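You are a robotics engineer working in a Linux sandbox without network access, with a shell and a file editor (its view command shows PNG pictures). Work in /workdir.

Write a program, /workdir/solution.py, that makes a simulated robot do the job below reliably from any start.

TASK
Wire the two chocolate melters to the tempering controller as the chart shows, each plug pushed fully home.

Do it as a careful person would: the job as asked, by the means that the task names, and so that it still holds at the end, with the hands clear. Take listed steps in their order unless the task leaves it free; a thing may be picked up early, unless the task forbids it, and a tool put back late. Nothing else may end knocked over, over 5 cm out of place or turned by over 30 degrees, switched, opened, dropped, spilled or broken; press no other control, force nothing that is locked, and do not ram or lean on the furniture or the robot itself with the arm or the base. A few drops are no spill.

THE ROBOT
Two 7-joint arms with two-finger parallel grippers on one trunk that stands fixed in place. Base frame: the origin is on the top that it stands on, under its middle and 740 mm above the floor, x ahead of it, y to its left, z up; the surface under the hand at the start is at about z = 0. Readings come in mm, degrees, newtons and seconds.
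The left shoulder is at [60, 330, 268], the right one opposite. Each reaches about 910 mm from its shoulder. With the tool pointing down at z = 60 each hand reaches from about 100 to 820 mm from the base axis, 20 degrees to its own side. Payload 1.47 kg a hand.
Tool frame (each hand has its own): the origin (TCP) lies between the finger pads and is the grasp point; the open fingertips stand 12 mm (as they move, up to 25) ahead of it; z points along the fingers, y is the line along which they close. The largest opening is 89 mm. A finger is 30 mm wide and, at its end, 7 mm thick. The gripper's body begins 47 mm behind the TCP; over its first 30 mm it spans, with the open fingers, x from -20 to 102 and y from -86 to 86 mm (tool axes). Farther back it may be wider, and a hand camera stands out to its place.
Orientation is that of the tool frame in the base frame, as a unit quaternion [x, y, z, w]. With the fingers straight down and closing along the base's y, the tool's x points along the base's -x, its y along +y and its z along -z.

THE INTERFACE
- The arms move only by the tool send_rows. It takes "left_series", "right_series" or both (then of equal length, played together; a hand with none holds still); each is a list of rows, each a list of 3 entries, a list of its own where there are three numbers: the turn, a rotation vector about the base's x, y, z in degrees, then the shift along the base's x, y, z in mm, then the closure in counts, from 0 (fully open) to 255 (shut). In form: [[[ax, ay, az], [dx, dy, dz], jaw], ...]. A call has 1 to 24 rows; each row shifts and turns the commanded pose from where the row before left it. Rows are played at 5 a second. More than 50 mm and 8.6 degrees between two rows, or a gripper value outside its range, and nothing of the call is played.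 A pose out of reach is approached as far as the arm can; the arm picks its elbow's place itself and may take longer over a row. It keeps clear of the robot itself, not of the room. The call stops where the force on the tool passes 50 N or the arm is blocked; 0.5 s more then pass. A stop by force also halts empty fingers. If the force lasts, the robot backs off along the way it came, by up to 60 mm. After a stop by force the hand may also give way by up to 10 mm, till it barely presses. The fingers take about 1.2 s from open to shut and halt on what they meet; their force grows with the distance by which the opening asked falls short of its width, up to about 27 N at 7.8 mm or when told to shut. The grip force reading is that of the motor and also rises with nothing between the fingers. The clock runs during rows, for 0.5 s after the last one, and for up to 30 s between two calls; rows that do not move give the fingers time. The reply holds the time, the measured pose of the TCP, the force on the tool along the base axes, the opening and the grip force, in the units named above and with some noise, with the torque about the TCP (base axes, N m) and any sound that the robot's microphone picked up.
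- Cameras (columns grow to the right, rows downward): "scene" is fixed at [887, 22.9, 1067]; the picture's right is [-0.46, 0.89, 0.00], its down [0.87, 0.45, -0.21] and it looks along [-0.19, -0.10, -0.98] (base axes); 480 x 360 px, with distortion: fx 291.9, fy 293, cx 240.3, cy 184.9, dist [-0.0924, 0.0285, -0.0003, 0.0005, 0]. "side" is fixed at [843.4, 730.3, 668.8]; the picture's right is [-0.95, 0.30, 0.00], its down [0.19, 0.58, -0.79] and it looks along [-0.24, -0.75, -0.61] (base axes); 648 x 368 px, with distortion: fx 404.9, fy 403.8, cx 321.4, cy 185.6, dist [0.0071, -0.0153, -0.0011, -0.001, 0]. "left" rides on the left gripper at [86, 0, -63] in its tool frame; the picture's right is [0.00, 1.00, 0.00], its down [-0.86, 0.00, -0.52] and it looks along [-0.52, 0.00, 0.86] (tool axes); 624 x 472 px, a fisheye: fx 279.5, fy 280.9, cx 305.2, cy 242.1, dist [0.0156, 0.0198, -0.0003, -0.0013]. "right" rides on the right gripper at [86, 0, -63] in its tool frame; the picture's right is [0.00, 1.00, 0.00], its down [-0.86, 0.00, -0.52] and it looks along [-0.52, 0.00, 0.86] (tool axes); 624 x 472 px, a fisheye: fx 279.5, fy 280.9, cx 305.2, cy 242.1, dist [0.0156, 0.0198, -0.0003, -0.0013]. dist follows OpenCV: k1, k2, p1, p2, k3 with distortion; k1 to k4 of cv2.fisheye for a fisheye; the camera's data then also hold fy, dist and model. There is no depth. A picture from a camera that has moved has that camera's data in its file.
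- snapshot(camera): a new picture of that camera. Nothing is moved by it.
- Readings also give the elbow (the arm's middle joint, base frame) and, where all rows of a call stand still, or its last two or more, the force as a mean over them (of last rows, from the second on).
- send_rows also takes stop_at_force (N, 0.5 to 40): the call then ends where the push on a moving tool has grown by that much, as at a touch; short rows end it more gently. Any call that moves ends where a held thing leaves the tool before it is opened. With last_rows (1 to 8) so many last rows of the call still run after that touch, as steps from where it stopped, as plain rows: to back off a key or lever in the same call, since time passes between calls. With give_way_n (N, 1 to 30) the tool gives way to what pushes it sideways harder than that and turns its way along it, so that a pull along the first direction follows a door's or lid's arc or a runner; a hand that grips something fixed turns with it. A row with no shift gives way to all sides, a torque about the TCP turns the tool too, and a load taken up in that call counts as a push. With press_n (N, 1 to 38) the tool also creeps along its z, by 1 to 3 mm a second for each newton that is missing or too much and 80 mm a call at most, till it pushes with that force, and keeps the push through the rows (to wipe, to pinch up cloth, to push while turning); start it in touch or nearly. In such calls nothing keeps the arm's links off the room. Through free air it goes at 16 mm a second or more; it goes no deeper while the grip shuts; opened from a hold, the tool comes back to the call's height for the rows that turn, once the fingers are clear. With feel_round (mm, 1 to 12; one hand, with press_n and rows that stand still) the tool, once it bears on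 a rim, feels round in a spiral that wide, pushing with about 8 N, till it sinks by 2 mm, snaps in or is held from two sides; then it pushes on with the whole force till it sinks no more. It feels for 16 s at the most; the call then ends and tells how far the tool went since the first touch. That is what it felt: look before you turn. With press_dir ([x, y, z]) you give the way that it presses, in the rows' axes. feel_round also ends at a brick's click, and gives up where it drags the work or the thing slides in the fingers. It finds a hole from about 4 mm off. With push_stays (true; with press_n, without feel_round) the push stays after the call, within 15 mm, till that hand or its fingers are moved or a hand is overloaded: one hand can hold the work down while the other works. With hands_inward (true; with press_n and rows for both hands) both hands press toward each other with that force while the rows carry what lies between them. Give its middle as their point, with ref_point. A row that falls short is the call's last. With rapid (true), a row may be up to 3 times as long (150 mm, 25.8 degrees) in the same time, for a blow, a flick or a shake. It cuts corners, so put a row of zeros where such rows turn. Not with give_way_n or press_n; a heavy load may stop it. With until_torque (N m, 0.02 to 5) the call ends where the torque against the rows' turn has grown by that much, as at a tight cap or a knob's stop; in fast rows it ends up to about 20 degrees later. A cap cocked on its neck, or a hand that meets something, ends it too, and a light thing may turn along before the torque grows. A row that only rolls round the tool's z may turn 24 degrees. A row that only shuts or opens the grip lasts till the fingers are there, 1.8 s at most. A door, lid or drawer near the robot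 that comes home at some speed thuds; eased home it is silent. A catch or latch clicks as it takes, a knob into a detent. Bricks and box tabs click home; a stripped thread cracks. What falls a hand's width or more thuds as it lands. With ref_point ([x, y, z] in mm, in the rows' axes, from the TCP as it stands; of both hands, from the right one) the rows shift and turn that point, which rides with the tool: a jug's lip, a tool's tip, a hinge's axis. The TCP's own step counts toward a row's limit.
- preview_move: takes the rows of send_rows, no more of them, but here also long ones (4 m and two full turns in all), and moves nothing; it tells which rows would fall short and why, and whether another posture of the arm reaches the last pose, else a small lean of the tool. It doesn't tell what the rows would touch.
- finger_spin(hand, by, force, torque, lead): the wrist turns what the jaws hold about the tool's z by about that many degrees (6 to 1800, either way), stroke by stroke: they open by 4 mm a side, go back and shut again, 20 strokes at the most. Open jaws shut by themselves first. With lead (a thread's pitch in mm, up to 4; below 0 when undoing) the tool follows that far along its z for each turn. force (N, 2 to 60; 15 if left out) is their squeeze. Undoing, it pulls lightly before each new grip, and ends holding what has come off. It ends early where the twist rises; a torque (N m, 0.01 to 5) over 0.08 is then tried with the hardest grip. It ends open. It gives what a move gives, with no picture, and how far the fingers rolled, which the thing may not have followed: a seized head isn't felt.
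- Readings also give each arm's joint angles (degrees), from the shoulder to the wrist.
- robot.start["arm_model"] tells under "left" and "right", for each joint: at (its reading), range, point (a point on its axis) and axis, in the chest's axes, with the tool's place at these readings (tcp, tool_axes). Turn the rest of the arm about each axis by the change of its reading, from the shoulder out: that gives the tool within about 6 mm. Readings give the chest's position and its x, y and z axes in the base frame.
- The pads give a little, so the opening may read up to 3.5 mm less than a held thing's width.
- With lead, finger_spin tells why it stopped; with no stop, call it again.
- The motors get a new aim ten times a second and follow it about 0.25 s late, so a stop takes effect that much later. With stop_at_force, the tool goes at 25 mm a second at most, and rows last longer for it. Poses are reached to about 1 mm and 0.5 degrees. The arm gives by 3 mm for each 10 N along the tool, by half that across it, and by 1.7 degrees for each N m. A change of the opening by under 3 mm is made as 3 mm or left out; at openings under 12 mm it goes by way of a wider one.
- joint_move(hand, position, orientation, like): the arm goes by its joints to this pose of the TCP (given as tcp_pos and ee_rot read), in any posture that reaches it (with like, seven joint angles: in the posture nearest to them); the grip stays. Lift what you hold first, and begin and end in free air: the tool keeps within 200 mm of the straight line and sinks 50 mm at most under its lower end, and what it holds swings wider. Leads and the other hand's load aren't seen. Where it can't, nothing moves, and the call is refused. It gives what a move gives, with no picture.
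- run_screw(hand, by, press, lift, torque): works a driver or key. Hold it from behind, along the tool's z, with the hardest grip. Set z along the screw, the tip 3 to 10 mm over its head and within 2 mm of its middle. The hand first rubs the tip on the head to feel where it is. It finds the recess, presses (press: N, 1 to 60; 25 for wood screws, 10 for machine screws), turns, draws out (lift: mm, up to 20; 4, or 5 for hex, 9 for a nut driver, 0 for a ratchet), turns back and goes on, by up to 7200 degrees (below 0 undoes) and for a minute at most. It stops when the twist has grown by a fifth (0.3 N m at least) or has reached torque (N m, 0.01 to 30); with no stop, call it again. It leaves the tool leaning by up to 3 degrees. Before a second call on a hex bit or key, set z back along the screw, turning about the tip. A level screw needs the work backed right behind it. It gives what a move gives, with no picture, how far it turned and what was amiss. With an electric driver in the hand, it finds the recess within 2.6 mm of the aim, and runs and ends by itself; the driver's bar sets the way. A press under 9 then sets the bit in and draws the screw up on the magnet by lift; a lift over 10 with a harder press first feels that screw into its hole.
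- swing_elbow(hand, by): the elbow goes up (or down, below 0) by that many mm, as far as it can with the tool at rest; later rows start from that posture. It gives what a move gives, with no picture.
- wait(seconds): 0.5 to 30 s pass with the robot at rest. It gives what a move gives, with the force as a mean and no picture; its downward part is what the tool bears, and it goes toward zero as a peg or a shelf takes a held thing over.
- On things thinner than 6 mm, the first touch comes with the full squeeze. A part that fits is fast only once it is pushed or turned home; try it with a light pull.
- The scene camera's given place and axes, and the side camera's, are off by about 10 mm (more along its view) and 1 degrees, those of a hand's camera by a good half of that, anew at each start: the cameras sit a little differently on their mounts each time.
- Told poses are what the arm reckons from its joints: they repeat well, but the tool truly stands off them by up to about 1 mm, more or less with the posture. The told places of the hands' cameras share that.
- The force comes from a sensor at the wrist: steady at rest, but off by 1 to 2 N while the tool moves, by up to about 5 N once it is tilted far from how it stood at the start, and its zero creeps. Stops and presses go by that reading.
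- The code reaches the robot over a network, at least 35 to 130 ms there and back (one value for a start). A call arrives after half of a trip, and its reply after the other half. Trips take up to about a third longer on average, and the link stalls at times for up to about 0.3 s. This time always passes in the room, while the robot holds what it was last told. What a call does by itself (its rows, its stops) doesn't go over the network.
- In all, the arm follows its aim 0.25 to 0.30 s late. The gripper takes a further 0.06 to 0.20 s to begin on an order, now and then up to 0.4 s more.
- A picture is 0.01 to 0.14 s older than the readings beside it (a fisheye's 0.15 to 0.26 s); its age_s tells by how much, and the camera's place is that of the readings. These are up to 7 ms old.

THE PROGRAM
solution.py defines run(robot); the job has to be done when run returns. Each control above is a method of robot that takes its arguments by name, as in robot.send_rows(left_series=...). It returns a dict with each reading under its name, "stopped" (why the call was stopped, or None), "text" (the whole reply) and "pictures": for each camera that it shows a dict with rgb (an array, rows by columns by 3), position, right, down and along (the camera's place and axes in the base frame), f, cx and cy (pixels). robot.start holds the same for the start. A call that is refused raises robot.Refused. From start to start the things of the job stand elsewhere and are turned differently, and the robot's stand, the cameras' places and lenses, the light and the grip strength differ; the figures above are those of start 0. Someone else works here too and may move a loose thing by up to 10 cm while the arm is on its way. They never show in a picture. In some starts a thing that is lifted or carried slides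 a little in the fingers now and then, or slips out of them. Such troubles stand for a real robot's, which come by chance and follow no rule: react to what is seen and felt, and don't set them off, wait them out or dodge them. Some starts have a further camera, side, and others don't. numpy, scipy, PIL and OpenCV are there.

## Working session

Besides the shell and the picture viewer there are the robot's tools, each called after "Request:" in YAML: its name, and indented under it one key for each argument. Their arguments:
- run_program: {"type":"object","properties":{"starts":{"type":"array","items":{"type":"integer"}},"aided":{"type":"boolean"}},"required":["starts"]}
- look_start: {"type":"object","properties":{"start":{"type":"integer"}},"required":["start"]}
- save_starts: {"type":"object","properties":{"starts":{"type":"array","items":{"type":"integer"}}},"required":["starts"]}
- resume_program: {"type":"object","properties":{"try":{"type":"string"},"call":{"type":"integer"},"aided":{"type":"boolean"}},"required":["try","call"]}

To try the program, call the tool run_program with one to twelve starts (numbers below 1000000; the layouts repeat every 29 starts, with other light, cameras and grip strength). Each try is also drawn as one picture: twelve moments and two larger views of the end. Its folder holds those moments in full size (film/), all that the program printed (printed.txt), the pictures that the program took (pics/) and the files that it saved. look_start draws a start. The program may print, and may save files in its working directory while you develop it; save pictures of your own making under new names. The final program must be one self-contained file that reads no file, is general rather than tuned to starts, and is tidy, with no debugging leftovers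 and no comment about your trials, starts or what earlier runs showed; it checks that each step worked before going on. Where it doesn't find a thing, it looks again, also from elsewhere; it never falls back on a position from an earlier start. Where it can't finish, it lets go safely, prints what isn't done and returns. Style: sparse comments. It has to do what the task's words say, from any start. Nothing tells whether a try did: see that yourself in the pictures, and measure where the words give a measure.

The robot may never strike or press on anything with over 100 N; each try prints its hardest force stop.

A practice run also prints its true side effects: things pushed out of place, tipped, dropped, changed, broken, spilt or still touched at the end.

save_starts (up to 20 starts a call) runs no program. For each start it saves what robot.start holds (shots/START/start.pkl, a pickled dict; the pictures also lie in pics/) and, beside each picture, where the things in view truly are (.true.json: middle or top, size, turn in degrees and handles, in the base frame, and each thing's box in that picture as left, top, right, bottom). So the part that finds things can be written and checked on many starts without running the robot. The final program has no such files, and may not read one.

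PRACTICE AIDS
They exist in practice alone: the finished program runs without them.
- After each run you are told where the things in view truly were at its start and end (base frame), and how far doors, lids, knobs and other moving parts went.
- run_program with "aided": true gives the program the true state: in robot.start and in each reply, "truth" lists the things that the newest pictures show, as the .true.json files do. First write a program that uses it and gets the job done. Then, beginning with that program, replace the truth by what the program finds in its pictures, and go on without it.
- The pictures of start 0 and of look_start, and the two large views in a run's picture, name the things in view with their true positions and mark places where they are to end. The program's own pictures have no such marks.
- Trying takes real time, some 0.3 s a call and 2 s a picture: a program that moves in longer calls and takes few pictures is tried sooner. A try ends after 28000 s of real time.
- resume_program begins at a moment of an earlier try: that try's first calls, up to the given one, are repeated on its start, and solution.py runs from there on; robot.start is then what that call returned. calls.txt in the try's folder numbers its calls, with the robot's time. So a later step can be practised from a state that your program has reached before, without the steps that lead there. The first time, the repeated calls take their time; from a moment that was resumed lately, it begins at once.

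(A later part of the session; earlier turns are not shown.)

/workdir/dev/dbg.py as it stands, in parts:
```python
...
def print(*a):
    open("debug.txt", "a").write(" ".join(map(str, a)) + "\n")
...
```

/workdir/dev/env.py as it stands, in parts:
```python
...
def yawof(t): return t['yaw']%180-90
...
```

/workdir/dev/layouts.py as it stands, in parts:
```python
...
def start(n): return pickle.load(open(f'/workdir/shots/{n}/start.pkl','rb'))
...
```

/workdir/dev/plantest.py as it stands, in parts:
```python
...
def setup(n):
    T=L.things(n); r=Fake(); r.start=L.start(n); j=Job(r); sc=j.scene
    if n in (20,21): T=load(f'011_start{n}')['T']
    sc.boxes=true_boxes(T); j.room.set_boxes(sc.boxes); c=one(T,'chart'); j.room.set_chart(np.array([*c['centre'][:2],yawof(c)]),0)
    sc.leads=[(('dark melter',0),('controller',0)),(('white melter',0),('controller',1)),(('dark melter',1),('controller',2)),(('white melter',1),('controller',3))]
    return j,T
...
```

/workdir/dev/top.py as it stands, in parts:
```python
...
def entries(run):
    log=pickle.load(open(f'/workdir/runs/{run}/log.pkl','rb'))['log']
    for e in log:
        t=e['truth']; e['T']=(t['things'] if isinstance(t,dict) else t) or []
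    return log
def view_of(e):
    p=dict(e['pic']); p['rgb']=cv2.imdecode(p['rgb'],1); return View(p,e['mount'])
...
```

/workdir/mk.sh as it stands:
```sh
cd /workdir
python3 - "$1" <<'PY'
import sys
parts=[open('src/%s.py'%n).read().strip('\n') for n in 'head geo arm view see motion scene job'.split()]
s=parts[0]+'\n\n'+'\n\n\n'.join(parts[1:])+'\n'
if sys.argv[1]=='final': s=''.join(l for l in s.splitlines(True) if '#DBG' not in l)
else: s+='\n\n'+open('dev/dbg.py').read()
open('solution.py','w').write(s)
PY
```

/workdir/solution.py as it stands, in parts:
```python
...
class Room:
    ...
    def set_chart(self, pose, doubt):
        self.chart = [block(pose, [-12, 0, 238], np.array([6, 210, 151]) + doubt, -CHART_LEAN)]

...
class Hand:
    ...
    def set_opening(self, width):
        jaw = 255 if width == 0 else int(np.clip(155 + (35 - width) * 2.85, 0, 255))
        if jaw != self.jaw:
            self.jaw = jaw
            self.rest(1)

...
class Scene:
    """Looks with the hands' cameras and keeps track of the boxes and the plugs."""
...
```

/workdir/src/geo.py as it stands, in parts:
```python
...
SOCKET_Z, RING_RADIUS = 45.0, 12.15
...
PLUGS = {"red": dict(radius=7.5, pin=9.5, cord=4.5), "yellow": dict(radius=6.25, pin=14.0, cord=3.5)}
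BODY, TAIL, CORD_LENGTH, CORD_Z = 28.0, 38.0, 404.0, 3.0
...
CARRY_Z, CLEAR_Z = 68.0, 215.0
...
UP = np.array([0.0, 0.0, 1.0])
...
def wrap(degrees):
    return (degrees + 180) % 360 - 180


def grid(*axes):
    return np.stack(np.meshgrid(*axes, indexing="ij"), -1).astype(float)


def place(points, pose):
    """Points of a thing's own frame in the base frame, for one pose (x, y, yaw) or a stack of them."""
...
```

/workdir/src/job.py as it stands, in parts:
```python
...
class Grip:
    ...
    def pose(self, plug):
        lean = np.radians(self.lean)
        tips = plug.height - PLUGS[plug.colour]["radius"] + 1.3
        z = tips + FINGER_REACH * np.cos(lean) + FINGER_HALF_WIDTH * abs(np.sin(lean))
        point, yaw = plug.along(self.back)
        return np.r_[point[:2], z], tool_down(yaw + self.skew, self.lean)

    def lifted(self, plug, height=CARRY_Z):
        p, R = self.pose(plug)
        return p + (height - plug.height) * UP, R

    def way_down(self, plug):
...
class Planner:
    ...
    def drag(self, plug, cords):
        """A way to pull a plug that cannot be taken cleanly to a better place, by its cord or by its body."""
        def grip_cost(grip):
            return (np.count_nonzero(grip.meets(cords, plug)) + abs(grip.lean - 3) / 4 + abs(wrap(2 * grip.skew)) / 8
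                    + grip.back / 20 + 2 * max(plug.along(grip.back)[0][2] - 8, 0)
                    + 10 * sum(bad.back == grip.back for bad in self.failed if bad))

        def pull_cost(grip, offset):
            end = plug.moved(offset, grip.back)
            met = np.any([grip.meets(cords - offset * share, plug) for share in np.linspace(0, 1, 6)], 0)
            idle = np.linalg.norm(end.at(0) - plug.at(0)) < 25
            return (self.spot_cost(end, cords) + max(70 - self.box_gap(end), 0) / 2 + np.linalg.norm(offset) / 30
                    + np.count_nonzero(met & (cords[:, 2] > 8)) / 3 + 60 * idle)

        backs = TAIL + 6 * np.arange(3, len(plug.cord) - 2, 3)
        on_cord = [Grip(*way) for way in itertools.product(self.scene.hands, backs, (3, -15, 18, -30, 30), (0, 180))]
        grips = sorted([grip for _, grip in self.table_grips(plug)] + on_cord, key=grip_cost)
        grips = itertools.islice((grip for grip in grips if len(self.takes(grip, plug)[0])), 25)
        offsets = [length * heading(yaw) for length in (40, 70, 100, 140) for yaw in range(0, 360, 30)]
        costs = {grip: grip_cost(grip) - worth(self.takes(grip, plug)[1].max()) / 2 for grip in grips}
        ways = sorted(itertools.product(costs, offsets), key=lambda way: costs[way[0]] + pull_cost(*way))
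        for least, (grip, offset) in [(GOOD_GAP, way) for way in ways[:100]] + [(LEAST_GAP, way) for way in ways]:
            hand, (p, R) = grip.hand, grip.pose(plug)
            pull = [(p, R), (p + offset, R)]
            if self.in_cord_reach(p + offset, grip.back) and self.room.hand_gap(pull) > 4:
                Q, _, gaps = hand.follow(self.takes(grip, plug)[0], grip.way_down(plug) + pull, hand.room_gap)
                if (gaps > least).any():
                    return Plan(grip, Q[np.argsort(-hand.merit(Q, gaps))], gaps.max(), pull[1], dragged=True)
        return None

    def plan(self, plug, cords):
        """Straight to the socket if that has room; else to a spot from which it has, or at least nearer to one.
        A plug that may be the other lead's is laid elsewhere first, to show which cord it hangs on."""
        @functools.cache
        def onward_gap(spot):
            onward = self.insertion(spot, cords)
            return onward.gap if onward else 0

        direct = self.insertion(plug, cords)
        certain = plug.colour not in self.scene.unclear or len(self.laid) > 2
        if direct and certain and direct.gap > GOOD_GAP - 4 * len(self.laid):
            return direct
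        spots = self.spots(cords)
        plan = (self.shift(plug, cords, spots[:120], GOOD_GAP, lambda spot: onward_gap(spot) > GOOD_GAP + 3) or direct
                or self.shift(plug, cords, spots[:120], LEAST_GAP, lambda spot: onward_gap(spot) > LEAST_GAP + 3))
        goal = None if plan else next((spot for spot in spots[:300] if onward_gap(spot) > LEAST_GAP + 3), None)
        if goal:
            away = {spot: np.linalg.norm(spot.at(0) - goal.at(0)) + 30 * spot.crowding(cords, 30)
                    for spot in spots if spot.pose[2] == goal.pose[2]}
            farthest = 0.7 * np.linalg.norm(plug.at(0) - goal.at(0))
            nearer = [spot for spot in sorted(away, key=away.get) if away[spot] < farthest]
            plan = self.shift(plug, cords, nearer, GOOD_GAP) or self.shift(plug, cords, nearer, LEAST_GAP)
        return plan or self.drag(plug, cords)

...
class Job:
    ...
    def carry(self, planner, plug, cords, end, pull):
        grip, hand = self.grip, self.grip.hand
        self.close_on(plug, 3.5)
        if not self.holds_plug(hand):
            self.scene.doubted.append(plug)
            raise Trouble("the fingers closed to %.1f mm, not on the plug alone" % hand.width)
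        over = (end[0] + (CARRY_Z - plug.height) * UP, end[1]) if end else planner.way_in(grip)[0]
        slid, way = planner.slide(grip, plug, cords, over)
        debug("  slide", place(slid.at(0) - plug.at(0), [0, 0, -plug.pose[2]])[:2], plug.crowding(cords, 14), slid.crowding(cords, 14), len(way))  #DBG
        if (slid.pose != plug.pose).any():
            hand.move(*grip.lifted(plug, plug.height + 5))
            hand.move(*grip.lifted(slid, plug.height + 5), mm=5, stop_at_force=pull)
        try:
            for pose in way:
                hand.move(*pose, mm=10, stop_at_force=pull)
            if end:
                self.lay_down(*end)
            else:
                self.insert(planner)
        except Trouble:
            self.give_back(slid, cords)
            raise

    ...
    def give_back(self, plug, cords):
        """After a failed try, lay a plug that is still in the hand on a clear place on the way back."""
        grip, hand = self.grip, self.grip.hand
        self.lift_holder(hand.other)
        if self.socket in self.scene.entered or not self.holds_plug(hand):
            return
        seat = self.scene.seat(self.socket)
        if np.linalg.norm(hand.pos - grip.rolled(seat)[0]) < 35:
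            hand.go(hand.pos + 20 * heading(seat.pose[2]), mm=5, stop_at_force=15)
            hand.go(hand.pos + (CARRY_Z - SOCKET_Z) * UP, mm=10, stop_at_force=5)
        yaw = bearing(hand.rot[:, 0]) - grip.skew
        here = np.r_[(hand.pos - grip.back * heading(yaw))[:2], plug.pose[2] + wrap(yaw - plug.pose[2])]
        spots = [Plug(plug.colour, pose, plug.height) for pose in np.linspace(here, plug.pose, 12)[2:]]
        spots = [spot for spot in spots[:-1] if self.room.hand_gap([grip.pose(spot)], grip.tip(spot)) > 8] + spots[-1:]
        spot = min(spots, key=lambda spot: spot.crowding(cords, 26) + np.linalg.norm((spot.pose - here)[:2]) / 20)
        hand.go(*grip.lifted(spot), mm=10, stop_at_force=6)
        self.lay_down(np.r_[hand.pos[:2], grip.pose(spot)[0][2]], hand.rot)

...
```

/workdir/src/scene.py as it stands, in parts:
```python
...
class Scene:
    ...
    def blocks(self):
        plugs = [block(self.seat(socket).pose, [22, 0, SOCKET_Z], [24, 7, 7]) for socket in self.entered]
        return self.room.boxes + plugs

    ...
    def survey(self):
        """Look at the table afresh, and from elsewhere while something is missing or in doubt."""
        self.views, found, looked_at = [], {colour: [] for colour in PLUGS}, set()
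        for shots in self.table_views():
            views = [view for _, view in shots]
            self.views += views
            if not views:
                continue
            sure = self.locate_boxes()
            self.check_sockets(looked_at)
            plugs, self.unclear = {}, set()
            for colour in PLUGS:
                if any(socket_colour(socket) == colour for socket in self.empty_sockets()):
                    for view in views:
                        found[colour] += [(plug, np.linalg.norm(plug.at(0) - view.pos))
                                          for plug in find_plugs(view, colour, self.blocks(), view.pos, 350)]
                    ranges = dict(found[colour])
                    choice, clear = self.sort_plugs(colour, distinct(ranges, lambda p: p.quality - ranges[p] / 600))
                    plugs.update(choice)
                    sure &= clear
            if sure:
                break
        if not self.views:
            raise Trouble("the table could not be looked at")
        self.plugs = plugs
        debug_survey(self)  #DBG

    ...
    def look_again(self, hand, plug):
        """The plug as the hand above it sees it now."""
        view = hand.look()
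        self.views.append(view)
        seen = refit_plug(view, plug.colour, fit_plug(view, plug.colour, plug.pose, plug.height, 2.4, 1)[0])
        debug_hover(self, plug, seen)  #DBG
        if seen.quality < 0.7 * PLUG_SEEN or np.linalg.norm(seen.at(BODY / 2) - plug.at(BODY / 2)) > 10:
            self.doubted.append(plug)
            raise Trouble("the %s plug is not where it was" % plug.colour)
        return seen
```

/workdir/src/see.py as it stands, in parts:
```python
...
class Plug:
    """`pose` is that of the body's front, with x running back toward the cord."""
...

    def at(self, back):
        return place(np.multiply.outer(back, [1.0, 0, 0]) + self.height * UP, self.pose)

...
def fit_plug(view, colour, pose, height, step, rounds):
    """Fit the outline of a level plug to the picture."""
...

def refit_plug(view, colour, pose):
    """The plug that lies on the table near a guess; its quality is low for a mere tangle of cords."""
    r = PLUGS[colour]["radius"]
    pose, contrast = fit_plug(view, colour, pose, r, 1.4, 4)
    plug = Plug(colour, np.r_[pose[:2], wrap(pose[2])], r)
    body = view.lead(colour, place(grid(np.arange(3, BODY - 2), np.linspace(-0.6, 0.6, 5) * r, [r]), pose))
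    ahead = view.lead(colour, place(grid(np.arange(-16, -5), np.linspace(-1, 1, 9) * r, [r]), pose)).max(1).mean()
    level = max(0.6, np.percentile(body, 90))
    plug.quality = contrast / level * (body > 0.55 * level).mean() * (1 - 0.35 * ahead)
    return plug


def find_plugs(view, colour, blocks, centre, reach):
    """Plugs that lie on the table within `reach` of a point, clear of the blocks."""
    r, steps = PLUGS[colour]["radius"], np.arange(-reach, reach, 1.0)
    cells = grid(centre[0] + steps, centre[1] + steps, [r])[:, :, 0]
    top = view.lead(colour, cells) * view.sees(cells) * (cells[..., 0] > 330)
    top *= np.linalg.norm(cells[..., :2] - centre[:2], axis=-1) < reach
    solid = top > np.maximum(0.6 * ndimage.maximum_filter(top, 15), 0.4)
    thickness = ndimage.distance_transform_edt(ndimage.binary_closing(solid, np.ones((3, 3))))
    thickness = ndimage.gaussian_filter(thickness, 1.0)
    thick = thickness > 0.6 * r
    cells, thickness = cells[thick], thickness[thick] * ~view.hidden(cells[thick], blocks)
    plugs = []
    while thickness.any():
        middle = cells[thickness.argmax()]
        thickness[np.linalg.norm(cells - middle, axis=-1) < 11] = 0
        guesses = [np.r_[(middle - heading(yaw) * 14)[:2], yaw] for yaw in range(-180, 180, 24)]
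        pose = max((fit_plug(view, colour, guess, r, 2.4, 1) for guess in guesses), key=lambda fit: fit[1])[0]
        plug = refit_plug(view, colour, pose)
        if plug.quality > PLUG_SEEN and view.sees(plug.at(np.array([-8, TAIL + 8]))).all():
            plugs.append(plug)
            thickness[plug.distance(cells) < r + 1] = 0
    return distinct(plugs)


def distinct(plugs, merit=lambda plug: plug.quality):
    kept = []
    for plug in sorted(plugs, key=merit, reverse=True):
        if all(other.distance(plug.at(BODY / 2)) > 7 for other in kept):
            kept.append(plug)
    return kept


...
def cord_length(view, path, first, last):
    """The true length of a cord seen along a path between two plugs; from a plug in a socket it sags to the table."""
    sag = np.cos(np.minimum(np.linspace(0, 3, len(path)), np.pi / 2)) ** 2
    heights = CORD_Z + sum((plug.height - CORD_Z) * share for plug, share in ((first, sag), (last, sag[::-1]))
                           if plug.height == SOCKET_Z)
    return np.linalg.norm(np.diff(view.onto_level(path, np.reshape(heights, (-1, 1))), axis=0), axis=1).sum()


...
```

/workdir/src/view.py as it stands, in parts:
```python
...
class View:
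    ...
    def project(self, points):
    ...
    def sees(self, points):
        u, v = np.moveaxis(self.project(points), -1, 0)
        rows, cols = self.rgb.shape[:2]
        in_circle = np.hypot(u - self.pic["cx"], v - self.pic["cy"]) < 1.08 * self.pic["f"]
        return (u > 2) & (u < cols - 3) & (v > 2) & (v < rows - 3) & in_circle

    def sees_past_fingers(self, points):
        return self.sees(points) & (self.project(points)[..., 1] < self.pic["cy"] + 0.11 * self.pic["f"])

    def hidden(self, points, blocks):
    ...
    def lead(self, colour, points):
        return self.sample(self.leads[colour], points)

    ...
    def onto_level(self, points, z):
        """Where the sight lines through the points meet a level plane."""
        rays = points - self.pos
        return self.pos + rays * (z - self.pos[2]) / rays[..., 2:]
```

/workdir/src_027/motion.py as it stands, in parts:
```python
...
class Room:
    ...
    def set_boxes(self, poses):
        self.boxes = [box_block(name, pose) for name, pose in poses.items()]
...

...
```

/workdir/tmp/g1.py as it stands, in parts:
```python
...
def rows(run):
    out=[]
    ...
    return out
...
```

View /workdir/tmp/m.png

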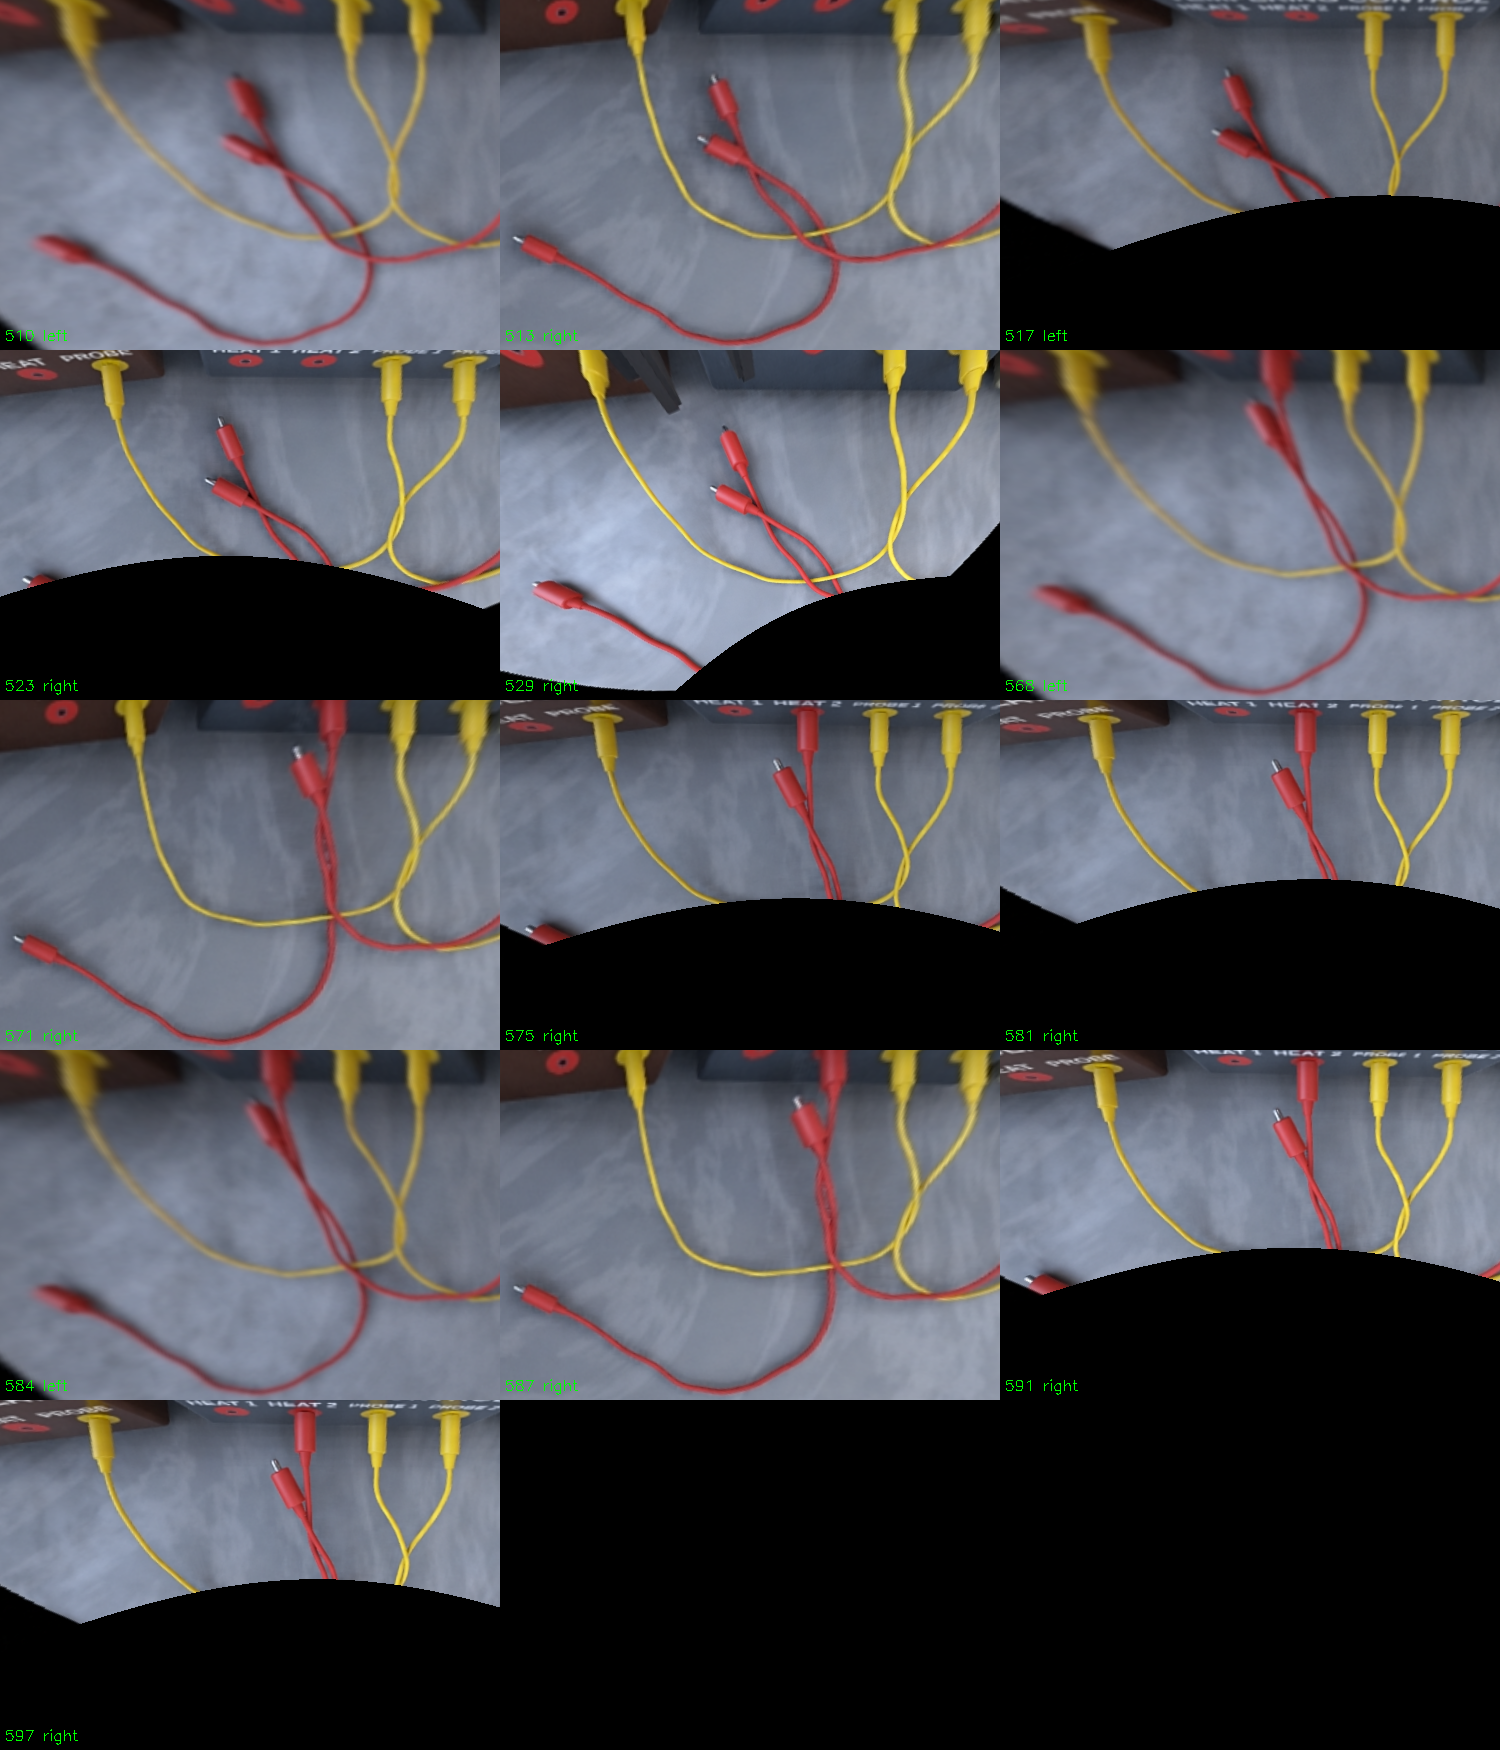

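```bash
cd /workdir; python3 - <<'E'
def sub(f,a,b):
    s=open('src/'+f).read(); assert s.count(a)==1,(f,a,s.count(a)); open('src/'+f,'w').write(s.replace(a,b))
sub('view.py','''        return self.sees(points) & (self.project(points)[..., 1] < self.pic["cy"] + 0.11 * self.pic["f"])
''','''        u, v = np.moveaxis((self.project(points) - [self.pic["cx"], self.pic["cy"]]) / self.pic["f"], -1, 0)
        return self.sees(points) & (v < 0.11 + np.maximum(np.abs(u) - 0.45, 0))
''')
sub('see.py','''    def at(self, back):
''','''    raised = property(lambda self: self.height - PLUGS[self.colour]["radius"])

    def at(self, back):
''')
sub('see.py','''def refit_plug(view, colour, pose):
    """The plug that lies on the table near a guess; its quality is low for a mere tangle of cords."""
    r = PLUGS[colour]["radius"]
    pose, contrast = fit_plug(view, colour, pose, r, 1.4, 4)
    plug = Plug(colour, np.r_[pose[:2], wrap(pose[2])], r)
    body = view.lead(colour, place(grid(np.arange(3, BODY - 2), np.linspace(-0.6, 0.6, 5) * r, [r]), pose))
    ahead = view.lead(colour, place(grid(np.arange(-16, -5), np.linspace(-1, 1, 9) * r, [r]), pose)).max(1).mean()
''','''def refit_plug(view, colour, pose, z):
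    """The plug that lies near a guess; its quality is low for a mere tangle of cords."""
    r = PLUGS[colour]["radius"]
    pose, contrast = fit_plug(view, colour, pose, z, 1.4, 4)
    plug = Plug(colour, np.r_[pose[:2], wrap(pose[2])], z)
    body = view.lead(colour, place(grid(np.arange(3, BODY - 2), np.linspace(-0.6, 0.6, 5) * r, [z]), pose))
    ahead = view.lead(colour, place(grid(np.arange(-16, -5), np.linspace(-1, 1, 9) * r, [z]), pose)).max(1).mean()
''')
sub('see.py','''        plug = refit_plug(view, colour, pose)
''','''        plug = refit_plug(view, colour, pose, r)
''')
sub('see.py','''def distinct(plugs,''','''def find_height(plug, view, views):
    """A plug that one view shows, at the height that the other views give it: it may hang on a cord."""
    def support(height):
        pose = plug.pose + [*(view.onto_level(middle, height) - middle)[:2], 0]
        return np.mean([fit_plug(other, plug.colour, pose, height, 0.7, 1)[1] for other in others]), height, pose

    middle = plug.at(BODY / 2)
    others = [other for other in views if other is not view and other.sees_past_fingers(middle)]
    others = sorted(others, key=lambda other: np.linalg.norm(other.pos - middle))[:3]
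    on_table = support(plug.height)[0] if others else 1
    if on_table > 0.5:
        return plug
    best, height, pose = max(map(support, plug.height + np.arange(8, 48, 2)), key=lambda found: found[0])
    return refit_plug(view, plug.colour, pose, height) if best > max(0.45, on_table + 0.2) else plug


def distinct(plugs,''')
sub('see.py','''    """The true length of a cord seen along a path between two plugs; from a plug in a socket it sags to the table."""
    sag = np.cos(np.minimum(np.linspace(0, 3, len(path)), np.pi / 2)) ** 2
    heights = CORD_Z + sum((plug.height - CORD_Z) * share for plug, share in ((first, sag), (last, sag[::-1]))
                           if plug.height == SOCKET_Z)
    return np.linalg.norm(np.diff(view.onto_level(path, np.reshape(heights, (-1, 1))), axis=0), axis=1).sum()
''','''    """The true length of a cord seen along a path between two plugs; from a raised plug it sags to the table."""
    sag = np.cos(np.minimum(np.linspace(0, 3, len(path)), np.pi / 2))[:, None] ** 2
    points = view.onto_level(path, CORD_Z + 1.1 * (first.raised * sag + last.raised * sag[::-1]))
    return np.linalg.norm(np.diff(points, axis=0), axis=1).sum()
''')
sub('scene.py','''                    for view in views:
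                        found[colour] += [(plug, np.linalg.norm(plug.at(0) - view.pos))
                                          for plug in find_plugs(view, colour, self.blocks(), view.pos, 350)]
                    ranges = dict(found[colour])
''','''                    found[colour] += [(plug, view) for view in views
                                      for plug in find_plugs(view, colour, self.blocks(), view.pos, 350)]
                    ranges = {find_height(plug, view, self.views): np.linalg.norm(plug.at(0) - view.pos)
                              for plug, view in found[colour]}
''')
sub('scene.py','''                    sure &= clear
''','''                    sure &= clear and not any(plug and plug.raised for plug in choice.values())
''')
sub('scene.py','''        seen = refit_plug(view, plug.colour, fit_plug(view, plug.colour, plug.pose, plug.height, 2.4, 1)[0])
''','''        pose = fit_plug(view, plug.colour, plug.pose, plug.height, 2.4, 1)[0]
        seen = refit_plug(view, plug.colour, pose, plug.height)
''')
sub('job.py','''        tips = plug.height - PLUGS[plug.colour]["radius"] + 1.3
''','''        tips = 1.3 + (plug.raised if self.back <= TAIL else 0)
''')
sub('job.py','''        p, R = self.pose(plug)
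        return p + (height - plug.height) * UP, R
''','''        p, R = self.pose(plug)
        return p + (height - plug.height) * UP, R
''')
sub('job.py','''            pull = [(p, R), (p + offset, R)]
''','''            pull = [(p, R), (p + offset - plug.raised * (grip.back <= TAIL) * UP, R)]
''')
sub('job.py','''        A plug that may be the other lead's is laid elsewhere first, to show which cord it hangs on."""
''','''        A plug that hangs in the air, or that may be the other lead's, is laid elsewhere first."""
''')
sub('job.py','''        certain = plug.colour not in self.scene.unclear or len(self.laid) > 2
''','''        certain = not (plug.raised or plug.colour in self.scene.unclear) or len(self.laid) > 2
''')
sub('job.py','''(end[0] + (CARRY_Z - plug.height) * UP, end[1]) if end''','''(end[0] + (CARRY_Z - PLUGS[plug.colour]["radius"]) * UP, end[1]) if end''')
sub('job.py','''        spots = [Plug(plug.colour, pose, plug.height) for pose in np.linspace(here, plug.pose, 12)[2:]]
''','''        spots = [Plug(plug.colour, pose, plug.height - plug.raised) for pose in np.linspace(here, plug.pose, 12)[2:]]
''')
E
bash mk.sh dev; awk 'length>120 && !/#DBG/' src/*.py
cat > tmp/h1.py <<'E'
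# heights of plugs in logged surveys
import glob,sys; A=sys.argv[1:]
exec(open('/workdir/dev/redo.py').read())
debug=lambda *a:None
for name in A:
    log=entries(name); j,T=setup(int(name.split('start')[1])%29); sc=j.scene; rows=[]; n=0; t=0
    S=[(int(l.split()[2]),int(l.split()[4])) for l in open(f'runs/{name}/debug.txt') if l.startswith('survey call')]
    calls=np.array([e['call'] for e in log])
    for call,cnt in S[:17]:
        k=int(np.argmin(np.abs(calls-call))); E=log[k-cnt+1:k+1][:2]; V=[view_of(e) for e in E]
        sc.boxes=dict(E[0]['boxes']); j.room.set_boxes(sc.boxes); sc.entered=E[0]['entered']
        TT=[x for e in E for x in e['T']]
        for colour in PLUGS:
            for v in V:
                for p in find_plugs(v,colour,sc.blocks(),v.pos,350):
                    t0=time.time(); q=find_height(p,v,V); t+=time.time()-t0; n+=1
                    c=[np.array(x['centre']) for x in TT if x['name']==colour+' plug']; mid=p.at(14.5 if colour=='red' else 12)
                    if not c: continue
                    c=min(c,key=lambda c:np.linalg.norm(v.onto_level(c,p.height)-mid)); real=np.linalg.norm(v.onto_level(c,p.height)-mid)<8
                    if q.raised or real and c[2]>15: rows.append('%d%s q%.2f->%.2f z%.0f true %s'%(call,colour[0],p.quality,q.quality,q.height,c[2] if real else 'none'))
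    print(name,n,'%.1fs'%t,' | '.join(rows),flush=True); del log
E
(timeout 560 python3 tmp/h1.py 028_start1019 028_start5022 028_start7013 026_start5005 022_start1033 > tmp/a.txt & timeout 560 python3 tmp/h1.py 028_start1027 028_start7006 020_start1019 026_start5015 021_start1020 > tmp/b.txt; wait); cat tmp/a.txt tmp/b.txt
```

```text
028_start1019 112 2.9s 576r q0.40->0.38 z36 true none | 576r q0.82->0.84 z36 true 38.0 | 592r q0.37->0.37 z38 true none | 592r q0.80->0.83 z36 true 38.0 | 608r q0.37->0.35 z38 true none | 608r q0.82->0.84 z38 true 38.0 | 664r q0.38->0.36 z36 true none | 664r q0.86->0.87 z36 true 36.0 | 681r q0.38->0.36 z36 true none | 681r q0.84->0.87 z36 true 36.0 | 698r q0.38->0.37 z36 true none | 698r q0.84->0.86 z36 true 36.0 | 715r q0.39->0.37 z36 true none | 715r q0.86->0.87 z36 true 36.0
028_start5022 115 2.8s 
028_start7013 57 0.4s 
026_start5005 72 0.8s 
022_start1033 80 0.4s 
028_start1027 78 1.0s 
028_start7006 77 0.6s 
020_start1019 113 1.3s 
026_start5015 76 0.2s 
021_start1020 133 2.6s 
```

```bash
cd /workdir; cat dev/mkrepush.py; grep -n "calibrated\|^chart" runs/028_start1019/debug.txt | cut -c1-400; sed -n '572,578p;660,668p' runs/028_start1019/calls.txt; grep -A3 "calibrated" runs/028_start1019/debug.txt | cut -c1-300
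```

```text
# mkrepush.py RUN socket...   builds a test solution that pushes seated plugs once more (for resume_program)
import sys,subprocess
args=sys.argv[1:]
subprocess.run('bash mk.sh dev',shell=True,cwd='/workdir')
exec(open('/workdir/dev/redo.py').read())
run_name=args[0]; j,sc,P,mk=rebuild(run_name)
sc.begun={s for l in sc.leads for s in l}
vs=[mk(p) for p in P[-2:]]; sc.table_views=lambda: iter([[(None,v) for v in vs]]); sc.survey()
n=int(run_name.split('start')[1])%29; T=L.things(n); c=one(T,'chart')
M={}
for p in P[-2:]:
    v=mk(p); M[p['side']]=np.r_[(v.pos-v.pic['position'])@v.told_axes.T,np.degrees(turn_between(v.told_axes,v.axes))].tolist()
socks=[({'d':'dark melter','c':'controller','w':'white melter'}[s[0]],int(s[1])) for s in args[1:]]
import json
model=json.loads(json.dumps(L.start(n)['arm_model'],default=lambda a:np.asarray(a).tolist()))
open('/workdir/solution.py','a').write(f'''
CAP=1e9
def run(robot):
    robot.start["arm_model"]={model!r}
    job=Job(robot); debug_start(job); sc=job.scene
    sc.boxes={{k:np.array(v) for k,v in {({k:v.tolist() for k,v in sc.boxes.items()})!r}.items()}}
    job.room.set_boxes(sc.boxes); job.room.set_chart(np.array({[*c['centre'][:2],float(yawof(c))]!r}),0)
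    sc.leads={sc.leads!r}; sc.begun={{s for l in sc.leads for s in l}}
    for h in job.hands: h.mount=np.array({M!r}[h.side]); h.set_opening(26)
    for s in {socks!r}:
        sc.survey(); job.socket=s; print("==",s,[[round(standing_out(v,sc.seat(k)) or 0,1) for k in sorted(sc.begun)] for v in sc.views])
        try: job.push_again(Planner(sc,s,Record()))
        except Trouble as t: print(t); job.let_go()
    sc.survey(); print([[round(standing_out(v,sc.seat(k)) or 0,1) for k in sorted(sc.begun)] for v in sc.views])
''')
15:calibrated 50 0.35 [[-2.6 -1.9 -1.3  0.3 -0.2  0.1]
17:chart [239.  119.   -0.8] [(('dark melter', 0), ('controller', 0)), (('white melter', 0), ('controller', 1)), (('dark melter', 1), ('controller', 2)), (('white melter', 1), ('controller', 3))] 0.23
572 1111.1 s joint_move
573 1113.3 s joint_move
574 1114.3 s wait
575 1114.4 s snapshot
576 1116.2 s joint_move
577 1123.3 s joint_move
578 1125.5 s joint_move
660 1273.6 s joint_move
661 1274.7 s wait
662 1274.7 s snapshot
663 1276.2 s joint_move
664 1277.6 s joint_move
665 1286.1 s joint_move
666 1288.3 s joint_move
667 1289.9 s joint_move
668 1291.0 s wait
calibrated 50 0.35 [[-2.6 -1.9 -1.3  0.3 -0.2  0.1]
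 [ 3.1 -5.7  0.  -0.4  0.9  0. ]] {'controller': array([429.6,  74.7,  -0.2]), 'dark melter': array([ 429.9, -174.5,    6.4]), 'white melter': array([420.3, 310. ,  -0.1])}
chart [239.  119.   -0.8] [(('dark melter', 0), ('controller', 0)), (('white melter', 0), ('controller', 1)), (('dark melter', 1), ('controller', 2)), (('white melter', 1), ('controller', 3))] 0.23
   way left 2 0 0 [ 7. 14. -6. 95.  2. 66.  1.]
```

```bash
cd /workdir; cat > dev/mkresume.py <<'E'
# mkresume.py AIDED_RUN CALL   builds a test solution that carries on from that call (for resume_program)
import sys,subprocess,json
args=sys.argv[1:]
subprocess.run('bash mk.sh dev',shell=True,cwd='/workdir')
exec(open('/workdir/dev/redo.py').read())
log=entries(args[0]); n=int(args[0].split('start')[1])%29; j,T=setup(n); c=one(T,'chart')
e=[e for e in log if e['call']<=int(args[1])][-1]
M={x['side']:np.asarray(x['mount']).tolist() for x in log[-8:]}
model=json.loads(json.dumps(L.start(n)['arm_model'],default=lambda a:np.asarray(a).tolist()))
open('/workdir/solution.py','a').write(f'''
CAP=1e9
_run=run
def get_bearings(sc):
    sc.boxes={{k:np.array(v) for k,v in {({k:v.tolist() for k,v in e['boxes'].items()})!r}.items()}}
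    sc.room.set_boxes(sc.boxes); sc.room.set_chart(np.array({[*c['centre'][:2],float(yawof(c))]!r}),0)
    sc.leads={j.scene.leads!r}; sc.begun=set({e['entered']!r}); sc.home=set(sc.begun)
    for h in sc.hands: h.mount=np.array({M!r}[h.side]); h.set_opening(26)
Scene.get_bearings=get_bearings
def run(robot):
    robot.start["arm_model"]={model!r}
    _run(robot)
''')
print(e['entered'])
E
python3 dev/mkresume.py 028_start1019 664
```

```text
set()
```

Request:
resume_program:
  try: "028_start1019"
  call: 664
  aided: true

```text
start 1019: the program did not end by itself; ended at 15093 s after 4436 calls; force stops 0; side effects: none; picture: runs/029_start1019/film.png
truly, at the start (base frame, mm): red heater lead middle [699.0, -61.0, 4.0]; red plug middle [561.0, -84.0, 8.0], turned 69.0 degrees; red plug middle [625.0, 52.0, 7.0], turned 66.0 degrees; yellow probe lead middle [692.0, 215.0, 3.0]; yellow plug middle [553.0, 194.0, 6.0], turned 66.0 degrees; yellow plug middle [615.0, 331.0, 6.0], turned 65.0 degrees; red heater lead middle [744.0, -170.0, 4.0]; red plug middle [675.0, -290.0, 8.0], turned 118.0 degrees; red plug middle [609.0, -156.0, 8.0], turned 120.0 degrees; yellow probe lead middle [736.0, 228.0, 2.0]; yellow plug middle [645.0, 121.0, 6.0], turned 105.0 degrees; yellow plug middle [604.0, 266.0, 6.0], turned 105.0 degrees; wiring chart middle [238.0, 118.0, 190.0], turned 90.0 degrees; brown melter middle [431.0, -174.0, 65.0], turned 96.0 degrees; cream melter middle [420.0, 310.0, 65.0], turned 90.0 degrees; tempering controller middle [430.0, 75.0, 52.0], turned 90.0 degrees
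truly, at the end (base frame, mm): red heater lead middle [618.0, 145.0, 21.0]; red plug middle [512.0, 41.0, 44.0], turned 90.0 degrees; red plug middle [512.0, 256.0, 45.0], turned 92.0 degrees; yellow probe lead middle [615.0, 203.0, 21.0]; yellow plug middle [513.0, 144.0, 45.0], turned 87.0 degrees; yellow plug middle [507.0, 308.0, 45.0], turned 93.0 degrees; red heater lead middle [630.0, 14.0, 6.0]; red plug middle [521.0, -147.0, 8.0], turned 84.0 degrees; red plug middle [598.0, 205.0, 8.0], turned 66.0 degrees; yellow probe lead middle [610.0, 26.0, 21.0]; yellow plug middle [500.0, -97.0, 45.0], turned 100.0 degrees; yellow plug middle [511.0, 93.0, 45.0], turned 88.0 degrees; brown melter middle [420.0, -176.0, 65.0], turned 100.0 degrees; cream melter middle [413.0, 314.0, 65.0], turned 93.0 degrees
```

```bash
cd /workdir; ls; cat mk.sh; wc -l src/*.py; cat dev/mkresume.py; ls runs | tail -20
```

```text
dev
keep_final_024.py
keep_final_027.py
mk.sh
pics
runs
shots
solution.py
src
src_024
src_027
src_old
src_v1
src_v2
src_v3
src_v4
start0
tmp
cd /workdir
python3 - "$1" <<'PY'
import sys
parts=[open('src/%s.py'%n).read().strip('\n') for n in 'head geo arm view see motion scene job'.split()]
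s=parts[0]+'\n\n'+'\n\n\n'.join(parts[1:])+'\n'
if sys.argv[1]=='final': s=''.join(l for l in s.splitlines(True) if '#DBG' not in l)
else: s+='\n\n'+open('dev/dbg.py').read()
open('solution.py','w').write(s)
PY
  101 src/arm.py
   97 src/geo.py
   14 src/head.py
  626 src/job.py
  229 src/motion.py
  258 src/scene.py
  401 src/see.py
   80 src/view.py
 1806 total
# mkresume.py AIDED_RUN CALL   builds a test solution that carries on from that call (for resume_program)
import sys,subprocess,json
args=sys.argv[1:]
subprocess.run('bash mk.sh dev',shell=True,cwd='/workdir')
exec(open('/workdir/dev/redo.py').read())
log=entries(args[0]); n=int(args[0].split('start')[1])%29; j,T=setup(n); c=one(T,'chart')
e=[e for e in log if e['call']<=int(args[1])][-1]
M={x['side']:np.asarray(x['mount']).tolist() for x in log[-8:]}
model=json.loads(json.dumps(L.start(n)['arm_model'],default=lambda a:np.asarray(a).tolist()))
open('/workdir/solution.py','a').write(f'''
CAP=1e9
_run=run
def get_bearings(sc):
    sc.boxes={{k:np.array(v) for k,v in {({k:v.tolist() for k,v in e['boxes'].items()})!r}.items()}}
    sc.room.set_boxes(sc.boxes); sc.room.set_chart(np.array({[*c['centre'][:2],float(yawof(c))]!r}),0)
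    sc.leads={j.scene.leads!r}; sc.begun=set({e['entered']!r}); sc.home=set(sc.begun)
    for h in sc.hands: h.mount=np.array({M!r}[h.side]); h.set_opening(26)
Scene.get_bearings=get_bearings
def run(robot):
    robot.start["arm_model"]={model!r}
    _run(robot)
''')
print(e['entered'])
026_start5022
027_start7006
027_start7007
027_start7008
027_start7009
027_start7010
027_start7011
027_start7012
027_start7013
027_start7014
027_start7015
027_start7016
027_start7017
028_start1019
028_start1027
028_start1032
028_start5022
028_start7006
028_start7013
029_start1019
```

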